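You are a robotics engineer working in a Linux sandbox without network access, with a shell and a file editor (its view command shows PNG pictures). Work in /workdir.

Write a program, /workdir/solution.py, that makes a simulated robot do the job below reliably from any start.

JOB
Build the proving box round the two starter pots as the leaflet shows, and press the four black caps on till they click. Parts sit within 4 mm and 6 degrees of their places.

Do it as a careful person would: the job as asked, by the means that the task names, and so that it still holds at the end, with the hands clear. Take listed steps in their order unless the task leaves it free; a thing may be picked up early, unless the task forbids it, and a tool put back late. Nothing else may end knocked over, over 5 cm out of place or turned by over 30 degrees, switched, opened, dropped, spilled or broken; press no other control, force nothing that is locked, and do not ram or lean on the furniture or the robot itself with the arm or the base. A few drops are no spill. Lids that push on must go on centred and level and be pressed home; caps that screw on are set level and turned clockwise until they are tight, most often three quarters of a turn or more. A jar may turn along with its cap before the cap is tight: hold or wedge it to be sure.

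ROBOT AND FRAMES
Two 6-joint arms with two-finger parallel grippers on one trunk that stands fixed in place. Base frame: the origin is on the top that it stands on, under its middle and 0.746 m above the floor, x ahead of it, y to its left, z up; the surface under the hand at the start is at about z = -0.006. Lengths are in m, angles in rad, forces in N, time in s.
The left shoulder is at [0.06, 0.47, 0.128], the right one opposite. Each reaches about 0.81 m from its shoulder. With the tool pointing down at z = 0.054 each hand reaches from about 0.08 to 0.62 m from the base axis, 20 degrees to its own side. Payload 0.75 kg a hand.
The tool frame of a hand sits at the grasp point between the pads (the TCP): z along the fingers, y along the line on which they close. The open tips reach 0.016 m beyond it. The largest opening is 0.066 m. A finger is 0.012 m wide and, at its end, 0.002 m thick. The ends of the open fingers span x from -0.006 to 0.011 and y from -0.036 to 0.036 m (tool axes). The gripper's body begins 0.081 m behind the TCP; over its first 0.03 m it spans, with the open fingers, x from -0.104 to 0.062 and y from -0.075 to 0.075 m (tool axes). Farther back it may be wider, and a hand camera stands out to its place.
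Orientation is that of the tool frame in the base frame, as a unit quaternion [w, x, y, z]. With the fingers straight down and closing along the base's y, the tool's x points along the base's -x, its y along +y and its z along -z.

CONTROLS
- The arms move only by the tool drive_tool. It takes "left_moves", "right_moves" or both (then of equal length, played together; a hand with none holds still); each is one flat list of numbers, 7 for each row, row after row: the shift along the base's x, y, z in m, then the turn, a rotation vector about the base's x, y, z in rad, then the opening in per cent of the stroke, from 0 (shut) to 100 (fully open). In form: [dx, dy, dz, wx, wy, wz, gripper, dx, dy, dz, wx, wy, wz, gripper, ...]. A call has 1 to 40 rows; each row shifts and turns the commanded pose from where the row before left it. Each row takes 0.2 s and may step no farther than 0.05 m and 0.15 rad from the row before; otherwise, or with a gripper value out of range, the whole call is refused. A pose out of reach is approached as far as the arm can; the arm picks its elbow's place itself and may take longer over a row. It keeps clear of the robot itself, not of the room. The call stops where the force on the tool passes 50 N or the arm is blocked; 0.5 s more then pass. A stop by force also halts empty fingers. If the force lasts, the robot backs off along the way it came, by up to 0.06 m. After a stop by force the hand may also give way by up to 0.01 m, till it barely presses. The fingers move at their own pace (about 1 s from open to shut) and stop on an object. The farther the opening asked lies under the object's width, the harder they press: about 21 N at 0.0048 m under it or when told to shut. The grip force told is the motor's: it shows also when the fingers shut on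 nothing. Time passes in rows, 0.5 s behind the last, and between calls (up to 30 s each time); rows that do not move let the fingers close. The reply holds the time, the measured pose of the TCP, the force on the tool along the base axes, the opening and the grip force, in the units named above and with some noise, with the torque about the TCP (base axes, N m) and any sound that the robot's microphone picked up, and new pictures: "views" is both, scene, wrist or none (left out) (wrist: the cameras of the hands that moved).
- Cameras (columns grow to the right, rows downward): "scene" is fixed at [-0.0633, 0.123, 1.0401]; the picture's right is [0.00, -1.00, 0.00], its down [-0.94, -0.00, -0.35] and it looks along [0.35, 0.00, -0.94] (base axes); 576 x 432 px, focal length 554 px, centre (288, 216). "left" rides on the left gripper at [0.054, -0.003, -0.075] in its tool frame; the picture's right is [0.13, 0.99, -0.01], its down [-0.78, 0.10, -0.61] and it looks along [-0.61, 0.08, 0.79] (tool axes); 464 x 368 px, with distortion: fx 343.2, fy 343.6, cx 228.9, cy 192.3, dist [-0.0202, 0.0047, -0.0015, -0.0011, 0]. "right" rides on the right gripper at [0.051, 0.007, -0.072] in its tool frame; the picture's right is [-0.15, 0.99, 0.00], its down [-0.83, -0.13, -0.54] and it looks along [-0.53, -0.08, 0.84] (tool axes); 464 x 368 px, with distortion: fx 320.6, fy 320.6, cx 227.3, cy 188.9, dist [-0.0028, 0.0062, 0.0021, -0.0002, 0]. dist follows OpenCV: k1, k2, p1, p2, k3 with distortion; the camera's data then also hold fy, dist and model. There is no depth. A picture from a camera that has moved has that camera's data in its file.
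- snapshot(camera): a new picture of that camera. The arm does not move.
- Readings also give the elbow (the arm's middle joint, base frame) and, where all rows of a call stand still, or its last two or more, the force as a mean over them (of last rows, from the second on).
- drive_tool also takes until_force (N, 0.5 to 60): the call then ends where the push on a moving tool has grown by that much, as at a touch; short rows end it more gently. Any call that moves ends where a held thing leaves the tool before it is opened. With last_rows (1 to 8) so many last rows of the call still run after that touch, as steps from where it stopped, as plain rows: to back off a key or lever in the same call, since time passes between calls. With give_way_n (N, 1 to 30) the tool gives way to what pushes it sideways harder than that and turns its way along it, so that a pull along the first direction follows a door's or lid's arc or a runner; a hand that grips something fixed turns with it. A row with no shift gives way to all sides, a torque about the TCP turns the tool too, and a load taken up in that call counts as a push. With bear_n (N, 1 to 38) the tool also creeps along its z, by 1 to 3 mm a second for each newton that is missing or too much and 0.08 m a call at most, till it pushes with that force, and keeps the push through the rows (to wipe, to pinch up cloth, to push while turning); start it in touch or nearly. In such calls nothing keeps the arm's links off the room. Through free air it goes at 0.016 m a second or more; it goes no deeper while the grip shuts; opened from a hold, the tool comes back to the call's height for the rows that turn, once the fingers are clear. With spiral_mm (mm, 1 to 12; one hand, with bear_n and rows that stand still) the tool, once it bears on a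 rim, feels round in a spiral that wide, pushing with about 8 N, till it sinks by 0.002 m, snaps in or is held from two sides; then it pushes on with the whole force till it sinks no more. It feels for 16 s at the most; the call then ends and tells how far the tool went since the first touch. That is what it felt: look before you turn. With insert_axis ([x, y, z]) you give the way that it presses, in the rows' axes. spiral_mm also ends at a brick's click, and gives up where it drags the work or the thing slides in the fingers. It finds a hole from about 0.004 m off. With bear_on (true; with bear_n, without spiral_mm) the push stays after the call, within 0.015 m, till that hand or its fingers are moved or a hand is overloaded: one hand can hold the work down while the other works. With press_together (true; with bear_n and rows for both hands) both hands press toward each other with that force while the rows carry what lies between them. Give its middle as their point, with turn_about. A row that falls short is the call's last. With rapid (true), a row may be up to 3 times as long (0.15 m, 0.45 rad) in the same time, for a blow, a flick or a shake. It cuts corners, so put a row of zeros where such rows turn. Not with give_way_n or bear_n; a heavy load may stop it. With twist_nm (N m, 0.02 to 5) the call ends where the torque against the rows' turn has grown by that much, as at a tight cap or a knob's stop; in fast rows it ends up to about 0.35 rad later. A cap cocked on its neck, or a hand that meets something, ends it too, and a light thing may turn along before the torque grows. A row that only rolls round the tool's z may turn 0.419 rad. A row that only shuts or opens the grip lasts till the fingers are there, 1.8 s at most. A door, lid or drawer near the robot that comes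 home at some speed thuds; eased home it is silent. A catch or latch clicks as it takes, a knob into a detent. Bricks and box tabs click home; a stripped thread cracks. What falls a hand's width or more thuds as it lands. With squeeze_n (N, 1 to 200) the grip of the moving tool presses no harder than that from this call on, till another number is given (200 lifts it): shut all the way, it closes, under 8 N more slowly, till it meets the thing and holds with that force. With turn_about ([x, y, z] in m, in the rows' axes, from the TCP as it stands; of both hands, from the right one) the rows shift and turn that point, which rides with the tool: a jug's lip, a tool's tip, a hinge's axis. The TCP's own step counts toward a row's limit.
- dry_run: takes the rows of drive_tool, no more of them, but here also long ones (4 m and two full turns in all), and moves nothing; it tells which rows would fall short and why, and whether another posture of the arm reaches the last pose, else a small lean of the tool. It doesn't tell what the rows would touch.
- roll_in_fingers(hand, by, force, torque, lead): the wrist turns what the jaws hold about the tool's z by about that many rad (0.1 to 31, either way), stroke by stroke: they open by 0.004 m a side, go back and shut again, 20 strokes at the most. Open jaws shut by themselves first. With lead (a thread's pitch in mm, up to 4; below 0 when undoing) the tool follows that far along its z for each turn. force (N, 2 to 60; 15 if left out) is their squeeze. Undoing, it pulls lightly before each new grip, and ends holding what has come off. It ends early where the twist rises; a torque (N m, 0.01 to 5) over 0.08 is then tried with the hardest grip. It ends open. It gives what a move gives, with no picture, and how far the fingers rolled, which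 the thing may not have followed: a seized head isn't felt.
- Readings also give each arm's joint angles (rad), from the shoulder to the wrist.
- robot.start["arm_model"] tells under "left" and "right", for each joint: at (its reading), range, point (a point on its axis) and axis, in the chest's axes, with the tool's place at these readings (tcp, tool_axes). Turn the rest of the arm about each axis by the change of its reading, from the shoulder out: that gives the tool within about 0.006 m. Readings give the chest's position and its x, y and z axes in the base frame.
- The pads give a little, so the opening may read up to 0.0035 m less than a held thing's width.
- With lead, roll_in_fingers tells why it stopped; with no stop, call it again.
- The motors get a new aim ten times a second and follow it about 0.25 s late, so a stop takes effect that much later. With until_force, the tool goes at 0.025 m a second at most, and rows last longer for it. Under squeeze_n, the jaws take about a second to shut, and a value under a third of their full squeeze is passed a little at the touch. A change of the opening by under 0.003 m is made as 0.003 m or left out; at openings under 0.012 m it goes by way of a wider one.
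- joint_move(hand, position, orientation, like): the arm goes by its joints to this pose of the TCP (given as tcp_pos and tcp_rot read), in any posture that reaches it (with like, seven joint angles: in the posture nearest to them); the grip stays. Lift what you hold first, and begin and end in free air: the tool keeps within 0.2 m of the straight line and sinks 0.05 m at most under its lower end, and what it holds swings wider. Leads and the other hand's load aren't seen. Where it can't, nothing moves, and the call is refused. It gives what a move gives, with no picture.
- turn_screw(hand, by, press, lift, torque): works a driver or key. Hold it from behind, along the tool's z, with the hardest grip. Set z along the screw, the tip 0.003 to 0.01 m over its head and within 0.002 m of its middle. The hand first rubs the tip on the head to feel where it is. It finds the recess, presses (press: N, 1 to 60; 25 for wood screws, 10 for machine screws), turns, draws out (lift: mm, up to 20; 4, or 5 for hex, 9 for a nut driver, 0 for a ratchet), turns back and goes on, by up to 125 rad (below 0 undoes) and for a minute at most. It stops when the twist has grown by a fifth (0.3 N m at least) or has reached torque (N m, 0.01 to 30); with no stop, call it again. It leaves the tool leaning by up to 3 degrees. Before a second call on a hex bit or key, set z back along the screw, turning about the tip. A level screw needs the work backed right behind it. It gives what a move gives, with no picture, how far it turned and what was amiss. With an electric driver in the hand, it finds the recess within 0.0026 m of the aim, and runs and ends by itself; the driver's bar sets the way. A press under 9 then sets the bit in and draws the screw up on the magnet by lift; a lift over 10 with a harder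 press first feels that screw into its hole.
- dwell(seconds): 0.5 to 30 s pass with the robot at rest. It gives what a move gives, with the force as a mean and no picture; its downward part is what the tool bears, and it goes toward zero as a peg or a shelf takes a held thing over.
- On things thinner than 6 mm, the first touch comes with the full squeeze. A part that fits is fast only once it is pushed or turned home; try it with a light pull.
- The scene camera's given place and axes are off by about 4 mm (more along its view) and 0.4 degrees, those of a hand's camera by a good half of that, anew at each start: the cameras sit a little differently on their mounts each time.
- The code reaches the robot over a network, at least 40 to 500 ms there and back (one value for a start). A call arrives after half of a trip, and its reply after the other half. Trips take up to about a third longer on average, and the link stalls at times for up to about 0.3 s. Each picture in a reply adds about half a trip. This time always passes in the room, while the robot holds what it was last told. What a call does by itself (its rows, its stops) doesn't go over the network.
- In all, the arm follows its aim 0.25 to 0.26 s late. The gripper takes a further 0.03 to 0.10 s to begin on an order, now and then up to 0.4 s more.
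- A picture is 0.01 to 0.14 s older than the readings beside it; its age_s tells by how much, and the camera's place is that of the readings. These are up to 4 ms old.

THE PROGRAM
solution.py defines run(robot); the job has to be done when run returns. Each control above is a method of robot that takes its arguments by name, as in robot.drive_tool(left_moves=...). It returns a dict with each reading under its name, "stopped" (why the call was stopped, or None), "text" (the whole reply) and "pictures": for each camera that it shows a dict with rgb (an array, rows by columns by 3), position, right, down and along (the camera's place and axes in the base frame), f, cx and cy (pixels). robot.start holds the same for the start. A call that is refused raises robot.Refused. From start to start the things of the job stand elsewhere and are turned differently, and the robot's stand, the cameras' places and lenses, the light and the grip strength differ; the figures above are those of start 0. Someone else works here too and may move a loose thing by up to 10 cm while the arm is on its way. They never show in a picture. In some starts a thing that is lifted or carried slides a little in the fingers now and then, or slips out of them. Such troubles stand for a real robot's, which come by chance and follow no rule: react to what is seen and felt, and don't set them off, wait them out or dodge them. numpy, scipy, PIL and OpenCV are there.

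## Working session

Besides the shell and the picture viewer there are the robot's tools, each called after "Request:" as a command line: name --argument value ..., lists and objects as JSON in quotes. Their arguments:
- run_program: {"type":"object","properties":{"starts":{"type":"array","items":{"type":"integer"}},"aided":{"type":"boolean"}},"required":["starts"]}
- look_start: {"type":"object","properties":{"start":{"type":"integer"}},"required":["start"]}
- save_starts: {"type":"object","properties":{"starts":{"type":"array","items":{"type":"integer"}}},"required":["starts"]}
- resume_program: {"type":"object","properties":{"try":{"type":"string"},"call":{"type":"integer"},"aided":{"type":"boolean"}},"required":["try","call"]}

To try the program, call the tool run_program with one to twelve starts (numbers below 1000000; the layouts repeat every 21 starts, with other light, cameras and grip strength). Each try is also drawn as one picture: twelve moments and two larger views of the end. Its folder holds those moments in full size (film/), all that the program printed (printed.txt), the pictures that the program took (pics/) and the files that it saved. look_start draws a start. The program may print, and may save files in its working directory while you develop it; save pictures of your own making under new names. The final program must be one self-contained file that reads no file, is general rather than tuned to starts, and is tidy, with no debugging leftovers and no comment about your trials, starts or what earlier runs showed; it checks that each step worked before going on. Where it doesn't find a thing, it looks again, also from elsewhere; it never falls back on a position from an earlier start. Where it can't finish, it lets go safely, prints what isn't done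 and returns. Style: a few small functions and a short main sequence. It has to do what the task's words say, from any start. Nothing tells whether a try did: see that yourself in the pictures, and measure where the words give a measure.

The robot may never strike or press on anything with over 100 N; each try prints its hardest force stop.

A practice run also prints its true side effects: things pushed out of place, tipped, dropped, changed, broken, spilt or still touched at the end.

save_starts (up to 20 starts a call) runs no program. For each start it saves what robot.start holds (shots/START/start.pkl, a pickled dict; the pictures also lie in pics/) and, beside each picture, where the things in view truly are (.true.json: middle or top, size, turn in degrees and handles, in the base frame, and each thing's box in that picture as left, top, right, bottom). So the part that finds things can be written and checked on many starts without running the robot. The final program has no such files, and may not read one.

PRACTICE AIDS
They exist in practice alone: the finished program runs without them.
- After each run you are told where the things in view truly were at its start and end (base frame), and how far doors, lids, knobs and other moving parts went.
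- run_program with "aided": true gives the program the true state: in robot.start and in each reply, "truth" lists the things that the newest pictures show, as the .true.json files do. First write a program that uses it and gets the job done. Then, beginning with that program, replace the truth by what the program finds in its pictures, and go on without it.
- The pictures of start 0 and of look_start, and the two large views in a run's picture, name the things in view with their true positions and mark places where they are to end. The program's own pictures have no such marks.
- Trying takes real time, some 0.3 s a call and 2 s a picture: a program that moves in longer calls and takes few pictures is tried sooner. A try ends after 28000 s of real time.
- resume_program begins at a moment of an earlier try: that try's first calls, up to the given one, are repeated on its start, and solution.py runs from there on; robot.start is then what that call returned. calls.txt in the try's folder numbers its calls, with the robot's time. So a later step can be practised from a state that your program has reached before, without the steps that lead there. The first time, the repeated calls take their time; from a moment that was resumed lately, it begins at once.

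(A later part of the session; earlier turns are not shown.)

```bash
cd /workdir && cat src/f_plan.py src/h_parts.py src/i_moves.py
```

```text
# ---------------------------------------------------------------- finding ways and viewpoints

def arm_cloud(arm, angles, gap):
    """Points all over an arm in some posture, and the room that each of them should have."""
    frames = joint_frames(arm.shoulder, angles)
    fingers = np.vstack([shape.cloud + side * gap / 2 * EY for side, shape in FINGERS.items()])
    limbs = np.vstack([apply(frames[joint], shape.cloud) for joint, shape in LIMBS.items()])
    wanted = np.r_[4 * MM - 0.1 * fingers[:, 2], np.minimum(0.11 * norm(limbs - frames[6][:3, 3], axis=1), 30 * MM)]
    return np.vstack([apply(frames[6], fingers), limbs]), wanted


class Room:
    """All that an arm and what it holds must keep off."""

    def __init__(self, arm, ignore=None):
        world, other = arm.world, arm.other
        postures = [other.home] if ignore else [other.posture.angles, *other.intent]
        clouds = [body.cloud() for body in world.bodies if body not in (ignore, arm.held)]
        self.arm, self.floor = arm, world.table.pose[2, 3]
        self.things = cKDTree(np.vstack(clouds + [-EZ]), balanced_tree=False)
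        self.other = cKDTree(np.vstack([arm_cloud(other, angles, other.gap)[0] for angles in postures]))
        self.load = np.zeros((0, 3)) if ignore or not arm.held else apply(inverse(arm.hand.pose), arm.held.cloud()[::3])

    def crowding(self, angles, gap, extra=0.0):
        """0 where the arm has all the room it wants, 1 where it touches something."""
        points, wanted = arm_cloud(self.arm, angles, gap)
        points = np.vstack([points, apply(tool_pose(self.arm.shoulder, angles), self.load)])
        wanted = np.r_[wanted, np.full(len(self.load), 5 * MM)] + extra
        room = np.minimum.reduce([self.things.query(points, distance_upper_bound=0.035 + extra)[0] - MM,
                                  self.other.query(points, distance_upper_bound=0.06 + extra)[0] - 0.025,
                                  0.7 * (points[:, 2] - self.floor) + 2 * MM])
        return max(0.0, 1 - (room / wanted).min())


def joint_path(arm, corners):
    """Rows that lead through these postures."""
    corners = np.array(corners)
    lengths = [max(norm(step[:3] * (0.5, 0.45, 0.35)) / 0.045, norm(difference(*poses)[3:]) / 0.13, abs(step).max() / 0.2)
               for step, poses in zip(np.diff(corners, axis=0),
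                                      itertools.pairwise(tool_pose(arm.shoulder, angles) for angles in corners))]
    marks = np.r_[0, np.cumsum(lengths)] + 1e-9 * np.arange(len(corners))
    return np.array([np.interp(eased(marks[-1]) * marks[-1], marks, column) for column in corners.T]).T


def lifted(arm, angles, height, inward):
    """The posture with the wrist higher up and nearer to the shoulder."""
    pose = raised(tool_pose(arm.shoulder, angles), height)
    for pull in np.arange(inward, inward + 0.2, 0.02):
        above = joint_angles(arm.shoulder, frame(-pull * rot(EZ * angles[0])[:, 0]) @ pose)
        if above is not None and above[2] > LOWEST[2]:
            above[3:] += np.round((angles - above)[3:] / (2 * np.pi)) * 2 * np.pi
            return np.clip(above, LOWEST, HIGHEST)
    return angles


def path_crowding(room, path, limit):
    places = np.array([tool_pose(room.arm.shoulder, angles)[:3, 3] for angles in path])
    from_ends = np.minimum(norm(places - places[0], axis=1), norm(places - places[-1], axis=1))
    worst = 0.0
    for angles, distance in zip(path, from_ends):
        if worst < limit and distance > 5 * MM:
            worst = max(worst, room.crowding(angles, max(room.arm.gap, room.arm.opening), min(0.3 * distance, 20 * MM)))
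    return worst


def clear_way(arm, goal, tries):
    """The lowest clear way to a posture, or None."""
    room, start = Room(arm), arm.posture.angles
    rise = tool_pose(arm.shoulder, goal)[2, 3] - arm.hand.pose[2, 3]
    best, least = None, 0.75
    for attempt in range(tries):
        height = min(0.03 * attempt, RANDOM.uniform(0.1, 0.25))
        inward = RANDOM.uniform(0, 0.15, 2) * (attempt > 4) * (RANDOM.random(2) < 0.6)
        over = [lifted(arm, start, max(height + min(rise, 0), 0) + max(rise, 0), inward[0]),
                lifted(arm, goal, max(height - max(rise, 0), 0) - min(rise, 0), inward[1])]
        path = joint_path(arm, [start, *over, goal])
        crowding = path_crowding(room, path, least)
        if crowding < least:
            best, least = path, crowding
        if least <= 0.015 * attempt:
            break
    return best


def reach_any(arm, goals):
    """Takes the empty hand to the first of a few postures to which there is a clear way."""
    arm.opening = STROKE
    for goal in itertools.islice(goals, 6):
        path = clear_way(arm, goal, 20)
        if path is not None:
            arm.follow(path)
            return True
    return False


def travel(arm, goal):
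    path = None if goal is None else clear_way(arm, goal, 80)
    if path is None:
        raise Trouble(f"no clear way for the {arm.name} arm")
    arm.follow(path)


def park(arm):
    arm.intent = []
    if abs(arm.home - arm.posture.angles).max() > 0.1:
        travel(arm, arm.home)


def viewpoints(arm, focus, distances, slopes, tries=600):
    """Clear postures from which the hand's camera has focus before it, beyond the fingertips."""
    room, sight = Room(arm), unit(np.array([-0.6, 0, 0.8]))
    for _ in range(tries):
        axes = (rot(EZ * RANDOM.uniform(0, 2 * np.pi)) @ rot(EY * RANDOM.uniform(*slopes) * DEG)
                @ rot(EZ * RANDOM.uniform(0, 2 * np.pi)) @ DOWN @ rot(EY * math.asin(0.6)))
        angles = arm.solve(frame(focus - axes @ (sight * RANDOM.uniform(*distances) + arm.mount.value[:3, 3]), axes))
        if angles is not None and abs(angles[3]) < 1.4 and room.crowding(angles, STROKE, 15 * MM) == 0:
            yield angles


def doubt(body, reference, view=None):
    """How far off the body's foot may lie against the reference, once the view has been used."""
    world, motion = body.world, body.motion() - reference.motion()
    rows = np.vstack([motion[:3] + np.cross(motion[3:].T, point).T for point in apply(body.pose, body.feet)])
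    variance = np.einsum("ij,ij", rows @ world.covariance, rows)
    if view:
        bodies = [item for item in (body, reference) if item.shape]
        modes = free_modes([view], bodies)
        precision = np.eye(modes.shape[1])
        for _, edges in expected_edges([view], bodies, modes):
            precision += edges.rates.T * edges.precision @ edges.rates
        rows = rows @ modes
        variance -= np.einsum("ij,ij", rows - rows @ np.linalg.inv(precision), rows)
    return math.sqrt(max(variance, 0) / len(body.feet))


def watch(arm, body, reference):
    """Takes the arm to where its camera tells most about the body's place against the reference."""
    def promise(angles):
        view, posture = copy.copy(arm.view), Posture(arm.shoulder, arm.errors, arm.as_read(angles))
        view.chain = [posture, arm.slack, arm.mount]
        view.robot = arm.fingers_at(posture) + arm.other.limbs
        return doubt(body, reference, view) * (1 + 0.03 * norm(angles - arm.posture.angles))

    focus = (body.middle + body.pose[:3, 3]) / 2
    return any(reach_any(arm, sorted(itertools.islice(viewpoints(arm, focus, distances, (15, 80)), 25), key=promise))
               for distances in ((0.17, 0.3), (0.3, 0.5)))


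# ---------------------------------------------------------------- the parts and their seats

def grips(point, width, turns, lean):
    """Ways to pinch a part at a point (mm): turned about its z, then leaning about the line of closing."""
    return [SimpleNamespace(point=np.array(point) * MM, width=width * MM,
                            axes=rot(EZ * angle * DEG) @ rot(EY * slant * DEG) @ DOWN)
            for angle in turns for slant in np.arange(-lean, lean + 1, 7.5)]


# How many turns about its z leave a part the same, how deep it goes into its seat and
# how exactly it must be held over it (mm), and its grips.
HANDLING = {
    BASE: (2, 0, 1, []),
    LEAFLET: (1, 0, 1, []),
    TUBE: (24, 0, 1, []),
    DISH: (2, 4, 1, grips((0, 0, 15), 52, [0], 60)),
    SHELF: (2, 4, 0.8, grips((0, 0, 39), 10, [90], 60) + grips((0, 0, 39), 44, [0], 60)),
    RYE: (1, 4, 1, grips((0, 0, 55), 52, range(0, 360, 15), 45)),
    WHEAT: (1, 4, 1, grips((0, 0, 55), 52, range(0, 360, 15), 45)),
    POST: (1, TENON, 0.6, grips((0, 0, 98), 20, range(0, 360, 90), 75)),
    PANEL: (2, POST_TOP - TENON, 0.8, grips((0, 0, 87), 4, [0], 60)),
    PANE: (2, POST_TOP - TENON, 0.8, grips((0, 0, 87), 4, [0], 60)),
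    LID: (1, PIN_TOP - POST_TOP, 1, grips((0, -16, 20), 12, [0, 180], 60)),
    CAP: (24, PIN_TOP - POST_TOP - LID_TOP, 0.8, grips((0, 0, 11.5), 20, [0], 60)),
    THERMOMETER: (24, 42, 0.8, grips((0, 0, 51), 32, [0], 60)),
}


class Part(Body):
    """A part of the kit."""

    def __init__(self, world, shape):
        super().__init__(world, [Link(world)], shape, sized=shape is not LEAFLET)
        count, entry, leeway, self.grips = HANDLING[shape]
        self.entry, self.seat = entry * MM * world.scale, None
        self.alike = [turn(EZ * 2 * np.pi * k / count) for k in range(count)]
        sole = shape.corners[shape.corners[:, 2] < shape.low[2] + 0.1 * MM].max(0)
        self.feet = np.array([(-1, -1, 0), (1, -1, 0), (1, 1, 0), (-1, 1, 0)]) * sole
        self.tolerances = np.array([leeway, leeway, 2.5, 25, 25, 50 if count > 2 else leeway / max(norm(sole), 0.02)]) * MM

    def hold(self, grip):
        """The pose of the tool in the part's frame."""
        return frame(grip.point * self.scale, grip.axes) @ frame(-PINCH)

    def relabel(self, twist):
        """Takes another frame on the part for its own."""
        link = self.chain[-1]
        link.value = link.value @ twist
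        link.derive(adjoint(inverse(twist)) @ link.rows())


class Seat:
    """A place on the base (mm, degrees). It follows its guides: points on the parts in other seats."""

    def __init__(self, base, name, shape, place, angle=0, guides=()):
        self.ground, self.name, self.shape, self.guides, self.part = base, name, shape, guides, None
        self.place, self.axes = np.array(place) * MM, rot(EZ * angle * DEG)

    @property
    def nominal(self):
        return self.ground.pose @ frame(self.place * self.ground.scale, self.axes)

    @property
    def pose(self):
        if not self.guides:
            return self.nominal
        meant = apply(self.ground.pose, [np.array(point) * MM * self.ground.scale for _, point in self.guides])
        found = np.array([apply(seat.part.pose @ inverse(seat.nominal), point)
                          for (seat, _), point in zip(self.guides, meant)])
        middle, levers = meant.mean(0), meant - meant.mean(0)
        twist = np.cross(levers, found - meant)[:, 2].sum() / ((levers ** 2).sum() + 1e-6)
        shift = (found - meant).mean(0) * (1, 1, 0)
        return frame(middle + shift, rot(EZ * twist)) @ frame(-middle) @ self.nominal


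def leaflet(base):
    """The seats, in the order in which they are filled."""
    floor, eaves = BOARD + 1.1, BOARD + POST_TOP - TENON
    dish, shelf = Seat(base, "water dish", DISH, (0, 0, floor)), Seat(base, "pot shelf", SHELF, (0, 0, floor))
    pots = [Seat(base, name, shape, (x, 0, floor + SHELF_TOP + 1), 0, [(shelf, (x, 0, floor + SHELF_TOP))])
            for name, shape, x in (("rye pot", RYE, -RING), ("wheat pot", WHEAT, RING))]
    posts = [Seat(base, f"post {k + 1}", POST, (*corner, BOARD - TENON), 90 * k) for k, corner in enumerate(CORNERS)]
    tops = [(post, (*corner, eaves)) for post, corner in zip(posts, CORNERS)]
    panels = [Seat(base, f"{name} end panel", PANEL, (side, 0, BOARD), 90,
                   [(post, (x, 0.85 * y, z)) for post, (x, y, z) in tops if x == side])
              for name, side in (("left", -85), ("right", 85))]
    panes = [Seat(base, f"{name} pane", PANE, (0, side, BOARD), 0,
                  [(post, (0.91 * x, y, z)) for post, (x, y, z) in tops if y == side])
             for name, side in (("back", 50), ("front", -50))]
    lid = Seat(base, "lid", LID, (0, 0, eaves), 0, tops)
    caps = [Seat(base, f"cap {k + 1}", CAP, (*corner, eaves + LID_TOP), 0, [(posts[k], (*corner, eaves + 15))])
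            for k, corner in enumerate(CORNERS)]
    thermometer = Seat(base, "thermometer", THERMOMETER, (*VENT, eaves + LID_TOP - 42), 0, [(lid, (*VENT, eaves))])
    return [dish, shelf, *pots, *posts, *panels, *panes, lid, *caps, thermometer]


# ---------------------------------------------------------------- choosing arms and grips

STANDOFF, LIFT, HOVER, SPARE, RELEASE = 0.05, 0.035, 0.015, 0.016, 0.007


def best_posture(room, poses, opening, lift):
    """Of some poses of the tool, the handiest one: its cost and its number."""
    arm, choices = room.arm, []
    for number, pose in enumerate(poses):
        angles = arm.solve(pose) if pose[2, 2] < -0.25 else None
        if angles is not None:
            postures = [angles, arm.solve(backed(pose, STANDOFF)), arm.solve(raised(pose, lift))]
            if all(item is not None and abs(item - angles).max() < 1 for item in postures):
                elbow, wrist = np.min(postures, axis=0)[[2, 4]]
                cost = 1 + pose[2, 2] + max(1.1 - elbow, 0) ** 2 + max(0.7 - wrist, 0) + 0.1 * angles[3] ** 2
                choices.append((cost + 0.01 * angles[5] ** 2, number, postures))
    best = (np.inf, 0)
    for cost, number, postures in sorted(choices):
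        if cost < best[0]:
            crowding = max(room.crowding(angles, opening) for angles in postures[:2])
            if crowding < 0.8:
                best = min(best, (cost + 2 * crowding ** 2, number))
    return best


def best_release(room, part, hold, goal, width, budget=np.inf):
    """The cost of bringing a part so held to goal, which way round, and how early it is let go.

    A part that slides deep into its seat may be let go a little early, to keep the hand off the box.
    """
    best = (np.inf, 0, 0)
    for early in np.arange(0, min(part.entry - 0.025, 0.03), 0.007) if part.entry > 0.03 else [0]:
        if 30 * early < min(budget, best[0]):
            poses = [raised(goal, early) @ alike @ hold for alike in part.alike]
            cost, number = best_posture(room, poses, width + RELEASE, part.entry + HOVER - early)
            best = min(best, (cost + 30 * early, number, early))
    return best


def plan_move(part, start, goal):
    """The arm and the grip that best bring the part from start to goal, or None."""
    best = SimpleNamespace(cost=np.inf)
    for room in [Room(arm, part) for arm in part.world.arms]:
        for grip in sorted(part.grips, key=lambda item: item.axes[2, 2]):
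            holds, width = [alike @ part.hold(grip) for alike in part.alike], grip.width * part.scale
            if 2 + sum(min((pose @ hold)[2, 2] for hold in holds) for pose in (start, goal)) < best.cost:
                cost, number = best_posture(room, [start @ hold for hold in holds], min(width + SPARE, STROKE), LIFT)
                if cost < best.cost:
                    cost += best_release(room, part, holds[0], goal, width, best.cost - cost)[0]
                if cost < best.cost:
                    best = SimpleNamespace(cost=cost, part=part, arm=room.arm, width=width, hold=holds[number])
    return best if best.cost < np.inf else None


def next_move(seats, parts):
    """Shares out the parts among the seats, and gives the seat, the part and the plan that are easiest now."""
    plans = [[plan_move(part, part.pose, seat.pose) for part in parts] for seat in seats]
    costs = np.array([[plan.cost if plan else 10 for plan in row] for row in plans])
    row, column = min(zip(*linear_sum_assignment(costs ** 2)), key=lambda pair: costs[pair])
    return seats[row], parts[column], plans[row][column]
```

```bash
cd /workdir && cat src/j_handle.py src/k_find.py src/z_dev.py src/z_run1.py
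```

```text
# ---------------------------------------------------------------- handling parts

ROUGHLY, CLOSELY = np.array([[3, 3, 8, 60, 60, 60], [1.6, 1.6, 3, 50, 50, 50]]) * MM


def pinch_frame(arm):
    return arm.hand.pose @ frame(PINCH)


def track(views, body, shift, twist, about=None, widest=1):
    """Fits a body that may have moved a little since it was last seen, or, failing that, more."""
    for factor in (1, 4, 12)[:widest]:
        memory = body.world.remember()
        body.loosen(factor * np.array(shift), factor * np.array(twist), about)
        if fit(views, [body], 0.3 if body.shape is PANE else 0.45).good:
            return True
        body.world.recall(memory)
    return False


def track_seat(views, seat):
    if seat.ground.shape:
        track(views, seat.ground, (0.1, 0.1, 0), (0, 0, 0.05), widest=3)
    for guide, _ in seat.guides:
        track(views, guide.part, (0.1, 0.1, 0.02), (0.05, 0.05, 0.3))


def track_held(views, arm):
    return track(views, arm.held, (0.4, 0.1, 0.4), (0.3, 0.7, 0.3), pinch_frame(arm), 3)


def pick(plan):
    arm, part = plan.arm, plan.part
    park(arm.other)
    arm.opening = STROKE
    travel(arm, arm.solve(backed(part.pose @ plan.hold, STANDOFF)))
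    if not track([arm.look()], part, 0.3, 0.3, frame(part.middle), 2):
        raise Trouble("it is not where it was")
    goal = part.pose @ plan.hold
    arm.opening = min(plan.width + SPARE, STROKE)
    for pose, tolerances in ((backed(goal, 0.03), ROUGHLY), (goal, CLOSELY)):
        arm.glide(pose)
        arm.settle_at(pose, PINCH, tolerances)
    miss = (apply(inverse(arm.hand.pose) @ goal, PINCH) - PINCH) * (1, 0, 1)
    arm.open_to(0)
    if not max(plan.width - 5 * MM, MM) < arm.gap < plan.width + 3 * MM:
        raise Trouble("the fingers missed it")
    part.put(arm.hand.pose @ frame(miss) @ inverse(plan.hold), arm.hand)
    part.loosen((1, 0.4, 1), (1.5, 2, 1.5), pinch_frame(arm))
    arm.held = part
    arm.glide(raised(goal, LIFT))
    track_held([arm.look()], arm)


def carry_to(arm, pose):
    """The pose of the tool that puts the held part at pose."""
    return pose @ inverse(arm.held.pose) @ arm.hand.pose


def bring_over(arm, seat):
    """Carries the held part over its seat, and gives the height at which it has to be let go."""
    part = arm.held
    cost, number, early = best_release(Room(arm, part), part, inverse(part.pose) @ arm.hand.pose, seat.pose, arm.gap)
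    if cost == np.inf:
        raise Trouble("it sits badly in the fingers")
    part.relabel(inverse(part.alike[number]))
    travel(arm, arm.solve(carry_to(arm, raised(seat.pose, part.entry + HOVER))))
    down = carry_to(arm, raised(seat.pose, early))
    arm.intent = [arm.solve(down), arm.solve(backed(down, STANDOFF))]
    return early


def height_over(part, seat):
    return part.pose[2, 3] - seat.pose[2, 3]


def enter(arm, seat, cameras):
    """Lines the held part up just above the mouth of its seat and dips it in."""
    part = arm.held
    arm.glide(carry_to(arm, raised(seat.pose, part.entry + 5 * MM)))
    views = [camera.look() for camera in cameras]
    track_seat(views, seat)
    track_held(views, arm)
    mouth, foot = carry_to(arm, raised(seat.pose, part.entry)), (inverse(arm.hand.pose) @ part.pose)[:3, 3]
    arm.settle_at(mouth, foot, part.tolerances, 4.5 * MM, 10)
    note("hover", arm, seat)
    arm.dip(height_over(part, seat) - part.entry + 8 * MM, foot)
    note("dipped", arm, seat)
    aside = norm(difference(part.pose, seat.pose)[:2])
    return height_over(part, seat) < max(part.entry - 3 * MM, 2 * MM) or part.entry < 5 * MM and aside < MM


def release(arm, ground):
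    part, arm.held = arm.held, None
    part.attach(ground)
    arm.send([arm.aim_for(arm.posture.readings)])
    arm.open_to(arm.gap + RELEASE + 2 * MM)
    arm.glide(backed(arm.hand.pose, STANDOFF))


def push_home(arm, part, forces):
    """Bears on top of a part with the shut fingertips, harder and harder till it clicks."""
    top = apply(part.pose, part.shape.high * EZ * part.scale)
    poses = [frame(top, grip.axes) @ frame(-TIP) for grip in grips((0, 0, 0), 0, range(0, 360, 30), 45)]
    cost, number = best_posture(Room(arm, part), poses, 0, HOVER)
    if cost == np.inf:
        raise Trouble("its top is out of reach")
    arm.opening = 0
    travel(arm, arm.solve(raised(poses[number], HOVER)))
    arm.glide(raised(poses[number], 5 * MM))
    arm.settle_at(poses[number], TIP, CLOSELY, 5 * MM)
    arm.dip(apply(arm.hand.pose, TIP)[2] - top[2] + 2 * MM, TIP)
    arm.sounds = ""
    for force in forces:
        r = arm.bear(0.8 * force, force, force)
        log('  bear', force, (apply(arm.hand.pose, TIP) - top) / MM, r.get(arm.name + '_mean force'), [l for l in r['text'].split('\n') if not l.startswith(('left', 'right', 'chest', 'time'))])
        if "click" in arm.sounds:
            break
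    arm.bear(0.5 * force, 0)
    arm.glide(raised(poses[number], HOVER))
    return "click" in arm.sounds


def place(arm, seat):
    """Puts the held part into its seat, lets go, and looks whether it sits well."""
    part, early = arm.held, bring_over(arm, seat)
    cameras = [arm, arm.other] if watch(arm.other, part, seat.ground) else [arm]
    if not any(enter(arm, seat, cameras) for _ in range(8)):
        raise Trouble("it does not go in")
    arm.glide(carry_to(arm, raised(seat.pose, early or -2 * MM)), 8 * MM, free=False)
    note("down", arm, seat)
    release(arm, seat.ground)
    views = [camera.look() for camera in cameras]
    track_seat(views, seat)
    fall = max(height_over(part, seat), 0)
    part.put(raised(seat.pose, fall / 3), seat.ground)
    return track(views, part, (1, 1, 1 + 0.4 * fall / MM), 1, widest=2)


# ---------------------------------------------------------------- finding things in pictures

BENCH = np.array([[-0.04, -0.8], [0.76, 0.8]])
SIGHTS = unit(np.array([cell for cell in itertools.product(range(-2, 3), repeat=3) if 2 in np.abs(cell)]))
SLANTS, NEEDED = 8, 0.35

# Which of its own axes may point up where a part is laid out, and where it has fallen.
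LAID = {THERMOMETER: (EX, -EZ, EZ)}
FALLEN = {POST: (EX, -EX, EY, -EY), CAP: (EX,), RYE: (EX, -EX, EY, -EY), WHEAT: (EX, -EX, EY, -EY)}
LOOKALIKES = {POST: 4, LID: 2}


@functools.cache
def sketches(shape):
    """For each line of sight: some points on the shape's edges, and some on its faces with their colours."""
    drawn = []
    for eye in shape.middle + SIGHTS * (0.35 + shape.radius):
        index = shape.contour(eye)
        toward = shape.points[index] - eye
        index = index[shape.cast(eye, unit(toward))[0] > norm(toward, axis=1) - 2 * MM]
        index = index[np.linspace(0, len(index) - 1, 28).astype(int)] if len(index) else np.zeros(28, int)
        rays = unit(RANDOM.uniform(shape.low, shape.high, (200, 3)) - eye)
        reach, plane = shape.cast(eye, rays)
        hits = np.resize(np.flatnonzero(reach < np.inf), 14)
        material = shape.materials[shape.owner[plane[hits]]]
        points = np.vstack([shape.points[index], shape.points[index] + shape.strides[index], eye + reach[hits, None] * rays[hits]])
        drawn.append((points - shape.middle, shaded(material, shape.planes[plane[hits], :3]), COLOUR_SPREADS[material]))
    return [np.array(item, np.float32) for item in zip(*drawn)]


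@functools.lru_cache(60)
def edge_distances(view):
    """For each slant and pixel: how many quarter pixels it is to an edge of that slant. Also the robot's pixels."""
    colours = view.colours / np.hypot((0.015, 0.009, 0.012), 2 * view.grain).astype(np.float32)
    across, down = (cv2.Sobel(colours, -1, *order, scale=12.5) for order in ((1, 0), (0, 1)))
    strongest = (across ** 2 + down ** 2).argmax(2)[..., None]
    across, down = (np.take_along_axis(slopes, strongest, 2)[..., 0] for slopes in (across, down))
    edges = cv2.Canny(across.astype(np.int16), down.astype(np.int16), 80, 150, L2gradient=True) > 0
    slants = np.arctan2(across, -down)
    distances = [cv2.distanceTransform(np.uint8(~edges | (abs(np.sin(slants - k * np.pi / SLANTS)) > 0.4)), cv2.DIST_L2, 3)
                 for k in range(SLANTS)]
    return (4 * np.minimum(distances, 63)).astype(np.uint8).reshape(SLANTS, -1), view.covered(view.robot, 7).ravel()


def pixel_numbers(view, columns, rows):
    """The numbers of these pixels, and whether they show anything but the robot."""
    width, height = view.size.tolist()
    inside = (columns > 3) & (columns < width - 4) & (rows > 3) & (rows < height - 4)
    numbers = ((rows + 0.5).astype(np.int32) * width + (columns + 0.5).astype(np.int32)) * inside
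    return numbers, inside & ~edge_distances(view)[1].take(numbers)


def likeness(colours, expected, spreads):
    return np.exp(((colours - expected) / spreads) ** 2 @ np.full(3, -0.15, np.float32))


def rough_scores(views, part, middles, axes, blur):
    """For many poses of a part: how well the views show its edges and colours there."""
    sums, (points, colours, spreads) = np.zeros((4, len(middles))), sketches(part.shape)
    for view in views:
        pose, (fx, fy), (cx, cy) = view.pose, view.focal.tolist(), view.centre.tolist()
        local = np.float32((middles - pose[:3, 3]) @ pose[:3, :3])
        near = np.flatnonzero((local[:, 2] > 0.05) & view.shows(view.project(middles), -300 * part.shape.radius))
        turned = np.float32(part.scale * pose[:3, :3].T @ axes[near])
        sight = ((local[near, None] @ turned)[:, 0] @ SIGHTS.T).argmin(1)
        x, y, z = (turned @ points[sight].swapaxes(1, 2) + local[near, :, None]).swapaxes(0, 1)
        x, y = x / np.maximum(z, 0.01) * fx + cx, y / np.maximum(z, 0.01) * fy + cy
        (x0, x1, x2), (y0, y1, y2) = np.split(x, (28, 56), axis=1), np.split(y, (28, 56), axis=1)
        slants = np.rint(np.arctan2(y1 - y0, x1 - x0) * (SLANTS / np.pi)).astype(np.int32) % SLANTS
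        (edges, edge_shown), (faces, face_shown) = pixel_numbers(view, x0, y0), pixel_numbers(view, x2, y2)
        closeness = np.maximum(1 - edge_distances(view)[0][slants, edges] / (4 + 4 * float(blur) * fx / local[near, 2:]), 0)
        alike = likeness(view.colours.reshape(-1, 3).take(faces, 0), colours[sight], spreads[sight])
        terms = (closeness * edge_shown, edge_shown, alike * face_shown, face_shown)
        sums[:, near] += np.array([term.mean(1) for term in terms]) * (0.4 / norm(local[near], axis=1)) ** 2
    return sums[0] / (sums[1] + 0.3) * np.sqrt(sums[2] / (sums[3] + 0.3))


def bench_grid(pitch):
    return np.stack(np.meshgrid(*[np.arange(*ends, pitch) for ends in BENCH.T], [0.0], indexing="ij"), -1)[:, :, 0]


def bare_pixels(view):
    """The pixels that have the colour of the table or of a mat."""
    ground = [MATERIAL["table"], MATERIAL["mat"]]
    return likeness(view.colours.reshape(-1, 1, 3), np.float32(COLOURS[ground]), np.float32(COLOUR_SPREADS[ground])).max(1) > 0.2


@functools.lru_cache(1)
def busy_spots(views):
    """The spots of the table near which something seems to stand."""
    spots = bench_grid(4 * MM)
    votes = np.zeros(spots.shape[:2])
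    for view in views:
        numbers, shown = pixel_numbers(view, *np.moveaxis(view.project(spots), -1, 0))
        bare = bare_pixels(view) & (edge_distances(view)[0].min(0) > 24)
        votes += shown * np.where(bare[numbers], -2, 1)
    return spots[cv2.dilate(np.uint8(votes > 0), np.ones((7, 7), np.uint8)) > 0]


def promising_spots(views, part, height, pitch):
    """Where the part's middle may be: so high over the table, a mat or the box, and in the part's colours."""
    spots = busy_spots(tuple(views)) + (part.world.table.pose[2, 3] + 5 * MM + height) * EZ
    for body in part.world.bodies:
        if body.shape in (BASE, LID):
            over = (abs(apply(inverse(body.pose), spots)) < body.shape.high * body.scale)[:, :2].all(1)
            spots[over, 2] = body.pose[2, 3] + body.shape.pieces[0].corners[:, 2].max() * body.scale + height
    materials, votes = np.unique(part.shape.materials), np.zeros(len(spots))
    for view in views:
        numbers, shown = pixel_numbers(view, *np.moveaxis(view.project(spots), -1, 0))
        colours = view.colours.reshape(-1, 1, 3)[numbers[shown]]
        alike = likeness(colours, COLOURS[materials] - 0.2 * EX, COLOUR_SPREADS[materials] + 0.1 * EX).max(1)
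        votes[shown] += alike - 0.4
    spots = spots[np.argsort(-votes)[:(votes > 0).sum()]]
    return spots[np.sort(np.unique(np.floor(spots / pitch) @ (1, 1e3, 0), return_index=True)[1])]


def resting_poses(views, part, ups, pitch):
    """A grid of the poses in which the part may rest, as its middles and axes."""
    middles, axes = [], []
    for up in ups:
        lying = Rotation.align_vectors([EZ], [up])[0].as_matrix()
        corners = (part.shape.corners - part.shape.middle) @ lying.T * part.scale
        sweep = 2 * np.pi / (len(part.alike) if up[2] else 1)
        count = math.ceil(sweep * norm(corners[:, :2], axis=1).max() / (1.5 * pitch))
        spots = promising_spots(views, part, -corners[:, 2].min(), pitch)[:30000 // count]
        for angle in np.arange(count) * sweep / count:
            middles.append(spots)
            axes.append(np.broadcast_to(rot(EZ * angle) @ lying, (len(spots), 3, 3)))
    return np.vstack(middles), np.vstack(axes)


def distinct(middles, scores, spacing, count):
    """The numbers of the best scores whose places lie apart."""
    chosen, left = [], np.argsort(-scores)
    while len(left) and len(chosen) < count:
        chosen.append(left[0])
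        left = left[norm(middles[left] - middles[left[0]], axis=1) > spacing]
    return chosen


def likely_poses(views, part, ups):
    """The poses at which the views look most like the part, best first."""
    radius = part.shape.radius
    pitch = min(3 * MM + radius / 9, 25 * MM)
    middles, axes = resting_poses(views, part, ups, pitch)
    if not len(middles):
        return []
    scores = np.concatenate([rough_scores(views, part, middles[k:k + 3000], axes[k:k + 3000], 1.5 * pitch)
                             for k in range(0, len(middles), 3000)])
    sway = np.array([0.4, 0.4, 2]) / max(radius, 0.03)
    for blur, count in zip(np.geomspace(1.3 * pitch, 2 * MM, 7), (70, 35, 20, 15, 12, 12, 12)):
        best = np.repeat(distinct(middles, scores, 7 * MM, count), 30)
        shifts, turns = 0.015 * blur * RANDOM.standard_normal((2, len(best), 3)) * (np.arange(len(best)) % 30)[:, None]
        middles, axes = middles[best] + shifts * (1, 1, 0.6), Rotation.from_rotvec(turns * sway).as_matrix() @ axes[best]
        scores = rough_scores(views, part, middles, axes, blur)
        best = scores.reshape(-1, 30).argmax(1) + np.arange(0, len(best), 30)
        middles, axes, scores = middles[best], axes[best], scores[best]
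    return [(scores[k], frame(middles[k], axes[k]) @ frame(-part.shape.middle * part.scale))
            for k in distinct(middles, scores, 12 * MM, 12)]


def colour_match(views, part):
    """How well the pixels on the part have the colours of its materials."""
    matches = [np.zeros(3)]
    for view in views:
        points = RANDOM.permutation(part.cloud())[:300]
        numbers, shown = pixel_numbers(view, *view.project(points + 1.5 * MM * unit(part.middle - points)).T)
        pixels = np.c_[np.divmod(numbers[shown], view.size[0])][:, ::-1]
        hit = cast(view.scenery(part), view.pose[:3, 3], view.rays(pixels))
        alike = likeness(view.colours.reshape(-1, 3)[numbers[shown]], shaded(hit.material, hit.normal), COLOUR_SPREADS[hit.material])
        matches.append(alike[hit.solid == 0])
    return np.concatenate(matches).mean()


def clearest(views, part, count=5):
    """The views that show most of the part."""
    amounts = np.array([visible_edges(view, part).weight.sum() for view in views])
    return [views[k] for k in np.argsort(-amounts)[:count] if amounts[k] > 2]


def levelled(pose, shape):
    """The pose turned about the part's middle till one of its axes is upright."""
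    up = pose[:3, abs(pose[2, :3]).argmax()]
    middle = frame(apply(pose, shape.middle))
    return middle @ turn(np.cross(up, EZ) * np.sign(up[2])) @ inverse(middle) @ pose


def try_pose(views, part, pose, tilt):
    """Fits the part from about this pose, and tells how well it matches the views then."""
    part.put(pose, part.world.table)
    part.loosen(2 + part.shape.radius / 0.06, (tilt, tilt, 3 + 0.2 / part.shape.radius), frame(part.middle))
    return fit(views, [part], 0).support * math.sqrt(colour_match(views, part))


def confirm(views, part, pose):
    """Takes the best of the ways in which the part can stand at about this pose, if that is good enough."""
    world, count = part.world, LOOKALIKES.get(part.shape, 1)
    part.put(pose, world.table)
    views, memory, trials = clearest(views, part), world.remember(), []
    ways = [(levelled(pose, part.shape) @ turn(EZ * 2 * np.pi * k / count), 1) for k in range(count)] + [(pose, 4)]
    for guess, tilt in ways if views else ():
        trials.append((try_pose(views, part, guess, tilt) - 0.01 * tilt, world.remember()))
        world.recall(memory)
    score, best = max(trials, key=lambda trial: trial[0], default=(0, None))
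    log('  confirm', NAME[id(part.shape)], pose[:3, 3] / MM, ' '.join('%.2f' % t[0] for t in trials))
    world.recall(best if score > NEEDED else memory)
    return score > NEEDED


def overlaps(part, pose):
    """Whether another thing is known to be where the part would be."""
    middle = apply(pose, part.shape.middle * part.scale)
    return any((abs(apply(inverse(body.pose), middle) / body.scale - body.shape.middle)
                < (body.shape.high - body.shape.low) / 2 + (15 if body.shape is part.shape else 1) * MM).all()
               for body in part.world.bodies)


def find(views, shape, count, fallen=False):
    """Looks for so many more things of this shape, and adds those that it finds to the world."""
    world = views[0].world
    part = Part(world, shape)
    ups = LAID.get(shape, (EZ,)) + (FALLEN.get(shape, ()) if fallen else ())
    for score, pose in likely_poses(views, part, ups)[:count + 4]:
        if count > 0 and score > 0.2 and not overlaps(part, pose) and confirm(views, part, pose):
            world.bodies.append(part)
            count -= 1
            part = Part(world, shape) if count else None


import pickle, time, sys, traceback
SHAPES = {k: v for k, v in list(globals().items()) if isinstance(v, Shape)}
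SHAPES.update({'F%d' % k: v for k, v in FINGERS.items()}); SHAPES.update({'L%d' % k: v for k, v in LIMBS.items()})
NAME = {id(v): k for k, v in SHAPES.items()}
DEV = SimpleNamespace(calls=0, fits=0, truth={}, log=None, time=0)
np.set_printoptions(precision=1, suppress=True, linewidth=200)
def log(*a):
    if DEV.log: print('[%d %.0fs cpu%.0f]' % (DEV.calls, DEV.time, time.process_time()), *a, file=DEV.log, flush=True)
class Spy:
    def __init__(s, robot):
        s.robot, s.start, s.Refused = robot, robot.start, robot.Refused
        DEV.log = open('dev.txt', 'w'); s.f = open('calls.pkl', 'wb'); pickle.dump(('start', {}, robot.start), s.f)
    def __getattr__(s, name):
        def call(**kw):
            r = getattr(s.robot, name)(**kw); DEV.calls += 1; DEV.time = r.get('time', 0); DEV.last = r
            pickle.dump((name, kw, dict(r, pictures={})), s.f); s.f.flush()
            if r.get('pictures') and 'truth' in r: DEV.truth = r['truth']
            if r['stopped']: log('STOPPED', r['stopped'])
            for l in r['text'].split('\n'):
                if l and not l.startswith(('left', 'right', 'chest', 'time', 'truth')) and not r.get('pictures'): log('TEXT', l[:200])
            return r
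        return call
class Dump(pickle.Pickler):
    def persistent_id(s, o):
        if isinstance(o, Shape): return ('shape', NAME[id(o)])
        if isinstance(o, Spy): return ('none',)
        if isinstance(o, type) and o.__name__ in globals() and o.__module__ == Shape.__module__: return ('class', o.__name__)
        if isinstance(o, np.ndarray) and o.dtype == np.float32 and o.ndim == 3 and o.shape[2] == 3: return ('img', cv2.imencode('.png', o.astype(np.uint8))[1].tobytes())
_fit = fit
def fit(views, bodies, *a, **k):
    DEV.fits += 1
    if DEV.log and DEV.dump:
        os.makedirs('fits', exist_ok=True)
        keep = [(arm, arm.view) for arm in bodies[0].world.arms]
        for arm, v in keep: arm.view = v if v in views else None
        Dump(open('fits/%d.pkl' % DEV.fits, 'wb')).dump((views, bodies, a, k))
        for arm, v in keep: arm.view = v
    before = bodies[0].pose; r = _fit(views, bodies, *a, **k); d = difference(bodies[0].pose, before)
    log('  fit#%d' % DEV.fits, NAME[id(bodies[0].shape)], ''.join(v.arm.name[0] if v.arm else 's' for v in views), 'ok' if r.good else 'BAD', '%.2f/%d/%.1f' % (r.support, r.amount, r.surprise), d[:3] / MM, d[3:] / DEG)
    return r
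DEV.dump = True
_settle = Arm.settle_at
def settle_at(s, goal, point, *a):
    c = DEV.calls; e = lambda: (apply(s.hand.pose, point) - apply(goal, point)) / MM; e0 = e(); _settle(s, goal, point, *a)
    log('  settle', e0, '->', e(), DEV.calls - c)
Arm.settle_at = settle_at
def note(tag, arm, seat, part=None):
    d = difference((part or arm.held).pose, seat.pose); R = seat.ground.pose[:3, :3]
    log(' ', tag, d[:3] @ R / MM, d[3:] @ R / DEG, 'F', DEV.last.get(arm.name + '_ft_force'), 'gap %.1f' % (arm.gap / MM))
TRUE = {'proving box base': BASE, 'water dish': DISH, 'pot shelf': SHELF, 'rye starter pot': RYE, 'wheat starter pot': WHEAT, 'corner post': POST, 'window pane': PANE, 'end panel': PANEL, 'proving box lid': LID, 'dial thermometer': THERMOMETER, 'post cap': CAP}
def why(room, angles, gap, ignore=None, extra=0):
    a = room.arm; p, wd = arm_cloud(a, angles, gap); T = tool_pose(a.shoulder, angles)
    p = np.vstack([p, apply(T, room.load)]); wd = np.r_[wd, np.full(len(room.load), .005)] + extra
    d = np.array([room.things.query(p)[0] - .0015, room.other.query(p)[0] - .025, .7 * (p[:, 2] - room.floor) + .002]) / wd
    k, i = np.unravel_index(d.argmin(), d.shape)
    who = NAME.get(id(min([b for b in a.world.bodies if b not in (ignore, a.held)], key=lambda b: norm(b.cloud() - p[i], axis=1).min()).shape)) if k == 0 else ('', 'arm', 'floor')[k]
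    return '%.2f %s %s' % (1 - d.min(), who, (apply(inverse(T), p[i]) / MM).round().astype(int).tolist())
def run(robot):
    robot = Spy(robot)
    try: run1(robot)
    except Exception: log(traceback.format_exc()); print(traceback.format_exc()[-600:])
def run1(robot):
    w = World(); arms = [Arm(robot, w, n) for n in ('left', 'right')]
    T = robot.start['truth']; s = T[0]['size'][0] / .22; w.size.value = np.array([s]); w.covariance[0, 0] = .01 ** 2; z0 = T[0]['foot_top_z'][0]
    for t in T:
        if t['name'] not in TRUE or t['tilt'] > 45: continue
        b = Part(w, TRUE[t['name']]); R = rot(EZ * t['yaw'] * DEG)
        b.put(frame(t['centre'] - R @ b.shape.middle * s + EZ * (-.005 - z0), R), w.table)
        b.loosen((2, 2, .6 * (b.shape is not BASE)), (t['tilt'], t['tilt'], 1), frame(b.middle)); w.bodies.append(b)
    base = w.bodies[0]
    for a in arms: fit([a.view], a.fingers); a.follow(joint_path(a, [a.posture.angles, lifted(a, a.posture.angles, .3 - a.hand.pose[2, 3], 0)]))
    for a in arms: park(a)
    for a in arms:
        for k in range(4):
            reach_any(a, viewpoints(a, base.middle, (.3, .36), (5, 35))); v = a.look(); fit([v], [base]); fit([v], a.fingers)
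        park(a)
    seats = leaflet(base)
    for first in seats:
        c = [b for b in w.bodies if b.shape is first.shape and not b.seat]
        if not c: continue
        seat, part, plan = next_move([x for x in seats if x.shape is first.shape and not x.part], c); arm = plan.arm
        log('PLAN', seat.name, arm.name, '%.2f' % plan.cost, 'lean %.0f' % (math.acos(-plan.hold[2, 2] * .99999) / DEG))
        pick(plan); log('  picked gap %.1f of %.1f' % (arm.gap / MM, plan.width / MM))
        place(arm, seat); seat.part, part.seat = part, seat
        note('FINAL', arm, seat, part)
        arm.intent = []
        if part.shape is CAP: park(arm.other); push_home(arm, part, (12, 20, 28, 36, 44))
        elif height_over(part, seat) > 3 * MM and part.entry > .01: park(arm.other); push_home(arm, part, (4, 4, 6))
    for a in arms: park(a)
```

View /workdir/start0/pics/000_scene.png

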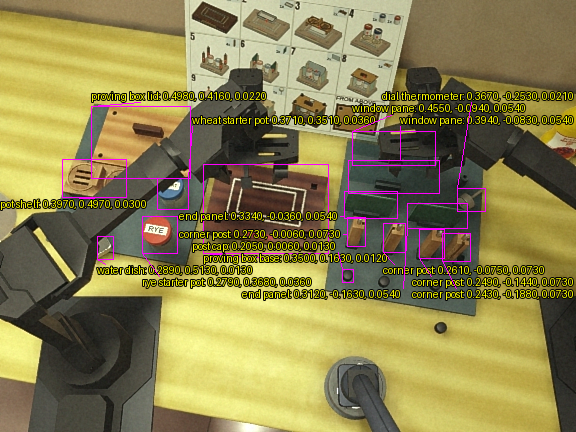

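```bash
cd /workdir && cat sv.py t20.py lf.py sl.sh fake.py tools.py && ls runs && du -sh runs && df -h /workdir | tail -1
```

```text
from dbg import *
import core,sys
def views_of(n):
    L=pickle.load(open(f'runs/006_start{n}/log.pkl','rb')); w=World(); A={k:ArmModel(w,k,L[0]) for k in('left','right')}; V=[]
    for r in L:
        for a in A.values(): a.read(r)
        for k,p in r['pictures'].items():
            if k in A:
                v=A[k].view_of(p,True); v.tag=r.get('tag'); V.append(v)
                if r is L[0]: fit([v],v.fingers)
    return w,V,L[0]['truth']
def build(n):
    w,V,T=views_of(n); s=T[0]['size'][0]/.22; w.size.value=np.array([s]); w.covariance[0,0]=.003**2; z0=T[0]['foot_top_z'][0]
    for t in T:
        if t['name'] not in TRUE or 45<t['tilt']<170: continue
        b=Part(w,TRUE[t['name']]); R=rot(EZ*t['yaw']*DEG); tilt=t['tilt']
        if tilt>170: R=R@rot(EX*np.pi); tilt=0
        b.put(frame(t['centre']-R@b.shape.middle*s+EZ*(-.005-z0),R),w.table); b.loosen((1.5,1.5,.6*(b.shape is not BASE)),(tilt,tilt,1),frame(b.middle)); w.bodies.append(b)
    for v in sorted(V,key=lambda v:v.tag!='cal'): fit([v],w.bodies[:1],.6)
    for b in w.bodies: b.r=fit(V,[b],.3)
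    return w,V,T
STARTS=(1,2,3,4,5,7,8,11,13,14)
if __name__=='__main__':
    out={}
    for n in STARTS:
        w,V,T=build(n)
        for v in V:
            px=np.mgrid[4:460:3,4:364:3].reshape(2,-1).T.astype(float); rays=v.rays(px); sol=v.scenery(); h=cast(sol,v.pose[:3,3],rays); c=colour_of(cv2.blur(v.rgb,(3,3)))[px[:,1].astype(int),px[:,0].astype(int)]
            hp=cast([b.frozen() for b in w.bodies if b.shape is PANE],v.pose[:3,3],rays); pane=hp.reach<h.reach
            g=v.pose[:3,3]+rays*(v.pose[2,3]/np.maximum(-rays[:,2],.01))[:,None]; uv=apply(inverse(w.bodies[0].pose),g)/w.scale/MM
            key=np.array([NAME[id(s.shape)] for s in sol]+['-'])[h.solid].astype(object)+':'+np.array(list(MATERIALS))[h.material]+np.where(h.normal[:,2]>.5,'^','|')
            free=h.solid<0; mat=free&(abs(abs(uv[:,0])-270)<100)&(abs(uv[:,1]-20)<130); tab=free&((abs(uv[:,0])>450)&(abs(uv[:,1])<150)|(abs(uv[:,0])<110)&(abs(uv[:,1]+150)<50))
            key[free]='x'; key[mat]='mat'; key[tab]='table'; key[pane]+='+pane'
            for k in set(key): out.setdefault((n,v.arm.name),{}).setdefault(k,[]).append(c[key==k])
    pickle.dump({a:{k:np.vstack(x) for k,x in d.items()} for a,d in out.items()},open('colours.pkl','wb'))
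from sv import *
K=((LEAFLET,1),(LID,1),(SHELF,1),(RYE,1),(WHEAT,1),(DISH,1),(PANEL,2),(POST,4),(PANE,2),(CAP,4),(THERMOMETER,1),(TUBE,1))
def lg(*a):
    if a[0]=='  confirm': out.append(a[3].replace('0.',''))
core.log=lg
for n in map(int,sys.argv[1:]):
    w,V,T=views_of(n); s=T[0]['size'][0]/.22
    b=Part(w,BASE); b.put(frame(T[0]['centre']*np.array([1,1,0])-.005*EZ,rot(EZ*T[0]['yaw']*DEG)),w.table); b.loosen((5,5,0),(0,0,2)); w.bodies.append(b)
    for v in sorted(V,key=lambda v:v.tag!='cal'): fit([v],[b],.6)
    out=[]; t0=time.time()
    for sh,k in K:
        out.append('| '+NAME[id(sh)][:5]); find(V,sh,k+(sh in(CAP,THERMOMETER,DISH,PANE,TUBE)))
        F=[x for x in w.bodies if x.shape is sh]
        if len(F)!=k: out.append('COUNT%d'%len(F))
        for x in F[k:]: w.bodies.remove(x)
        for t in T:
            if TRUE.get(t['name']) is sh and F:
                p=min(F,key=lambda p:norm(p.middle-t['centre'])); e=norm(apply(inverse(b.pose),p.middle)-b.shape.middle*s-(np.array(t['centre'])-T[0]['centre'])@rot(EZ*T[0]['yaw']*DEG))/MM
                m={POST:360,LID:360}.get(sh,180); y=(heading(p.pose)/DEG-t['yaw']+m/2)%m-m/2
                if e>4 or abs(y)>3 and len(p.alike)<3: out.append('ERR%.0fmm,%.0fdeg'%(e,y))
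    print(n,'%.0fs'%(time.time()-t0),'s %.3f/%.3f'%(w.scale,s),', '.join(out).replace(', |',' |'))
from dbg import *
import core
class Load(pickle.Unpickler):
    def persistent_load(s,p):
        if p[0]=='shape': return SHAPES[p[1]]
        if p[0]=='class': return getattr(core,p[1])
        if p[0]=='img': return cv2.imdecode(np.frombuffer(p[1],np.uint8),1).astype(np.float32)
def lf(d,n): return Load(open(f'runs/{d}/fits/{n}.pkl','rb')).load()
def show(d,ns,k=2,h=170,raw=False,dofit=True,cols=4,out='/tmp/o.png',at=None,gain=1.2):
    ims=[]
    for n in ns:
        dd,n=n if isinstance(n,tuple) else (d,n)
        V,B,a,kw=lf(dd,n)
        if dofit: core._fit(V,B,*a,**kw)
        for v in V:
            c=B[0].middle if at is None else apply(B[0].pose,np.array(at)*MM)
            im=overlay(v,[] if raw else B,k,(c,h) if h else None,gain); cv2.putText(im,str(n),(3,14),0,.5,(255,255,0)); ims.append(im)
    save(grid(ims,cols),out)
#!/bin/bash
# usage: sl.sh run  [from-pattern] [to-pattern] : compact log without fits
sed -n "/${2:-.}/,/${3:-ZZZZ}/p" runs/$1/dev.txt | sed -E 's/^\[([0-9]+) [0-9]+s cpu[0-9]+\] */\1 /; s/ +/ /g; s/\[ /[/g; s/\. / /g; s/\.\]/]/g; s/ \]/]/g; s/-0 /0 /g; s/,//g'
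from dbg import *
import core,t1
class Fake:
    Refused=RuntimeError
    def __init__(s,n):
        s.start=load(n); s.start['truth']=t1.truth(n); s.r=dict(s.start); s.r['stopped']=None; s.q={}; s.aim={}; s.sh={}; s.sg={}; s.rows=0
        for a in('left','right'):
            m=ArmModel(World(),a,s.start); s.q[a]=m.posture.readings; s.sh[a]=m.shoulder; s.sg[a]=m.signs; s.aim[a]=tool_pose(m.shoulder,s.q[a]-.0026*gravity_torques(m.shoulder,s.q[a]))
    def snapshot(s,camera): return dict(s.r,text='')
    def drive_tool(s,**kw):
        for a in('left','right'):
            for row in np.reshape(kw.get(a+'_moves',[]),(-1,7)):
                assert norm(row[:3])<=.05 and norm(row[3:6])<=.15
                s.aim[a]=stepped(s.aim[a],row[:6]); q=joint_angles(s.sh[a],s.aim[a]); assert abs(q-s.q[a]).max()<.7,(q,s.q[a]); g=gravity_torques(s.sh[a],q); q=q+.0026*g; P=PLAY+.0008*abs(g); s.q[a]=np.clip(s.q[a],q-P,q+P)
                s.r[a+'_finger_gap']=row[6]*.00066 or s.width; s.rows+=1; s.r['time']+=.2
            s.r[a+'_joint angles']=np.insert(s.q[a]*s.sg[a],2,0); s.r[a+'_tcp_pos']=tool_pose(s.sh[a],s.q[a])[:3,3]
        return dict(s.r,text='')
def ffit(views,bodies,*a,**k):
    w=bodies[0].world; modes=free_modes(views,bodies); P=np.eye(modes.shape[1]); n=0
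    for _,e in expected_edges(views,bodies,modes): P+=e.rates.T*e.precision@e.rates; n+=e.weight.sum()
    w.covariance-=modes@(np.eye(len(P))-np.linalg.inv(P))@modes.T
    return SimpleNamespace(good=n>4,support=1,amount=n,surprise=0)
core._fit=ffit; DEV.dump=False
_pick=core.pick
def pick(plan): F.width=plan.width; return _pick(plan)
core.pick=pick; exec(compile(open('src/z_run1.py').read(),'/workdir/src/z_run1.py','exec'),core.__dict__)
if __name__=='__main__':
    for n in map(int,sys.argv[1:]):
        F=Fake(n); os.makedirs('/tmp/f',exist_ok=True); os.chdir('/tmp/f'); DEV.calls=0; core.run(F); os.chdir('/workdir')
        L=open('/tmp/f/dev.txt').read().split('\n'); print(n,'|'.join(l.split('PLAN')[1].replace('lean ','').replace('left ','L').replace('right ','R') for l in L if 'PLAN' in l),L[-2][:25])
import pickle, json, numpy as np, cv2
from PIL import Image
def load(s): return pickle.load(open(f'shots/{s}/start.pkl','rb'))
def up(a,k=2): return cv2.resize(a,None,fx=k,fy=k,interpolation=cv2.INTER_CUBIC)
def save(a,n): Image.fromarray(a).save(n)
def grid(ims,c):
    h=max(i.shape[0] for i in ims); w=max(i.shape[1] for i in ims)
    r=(len(ims)+c-1)//c
    g=np.zeros((r*h,c*w,3),np.uint8)
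    for k,i in enumerate(ims): g[k//c*h:k//c*h+i.shape[0],k%c*w:k%c*w+i.shape[1]]=i
    return g
002_start0
003_start18
003_start19
004_start18
004_start19
005_start18
006_start1
006_start11
006_start13
006_start14
006_start2
006_start3
006_start4
006_start5
006_start7
006_start8
008_start0
008_start2
009_start0
010_start0
011_start0
011_start1
011_start2
011_start7
850M	runs
/dev/vda        252G  2.3G   79G   3% /
```

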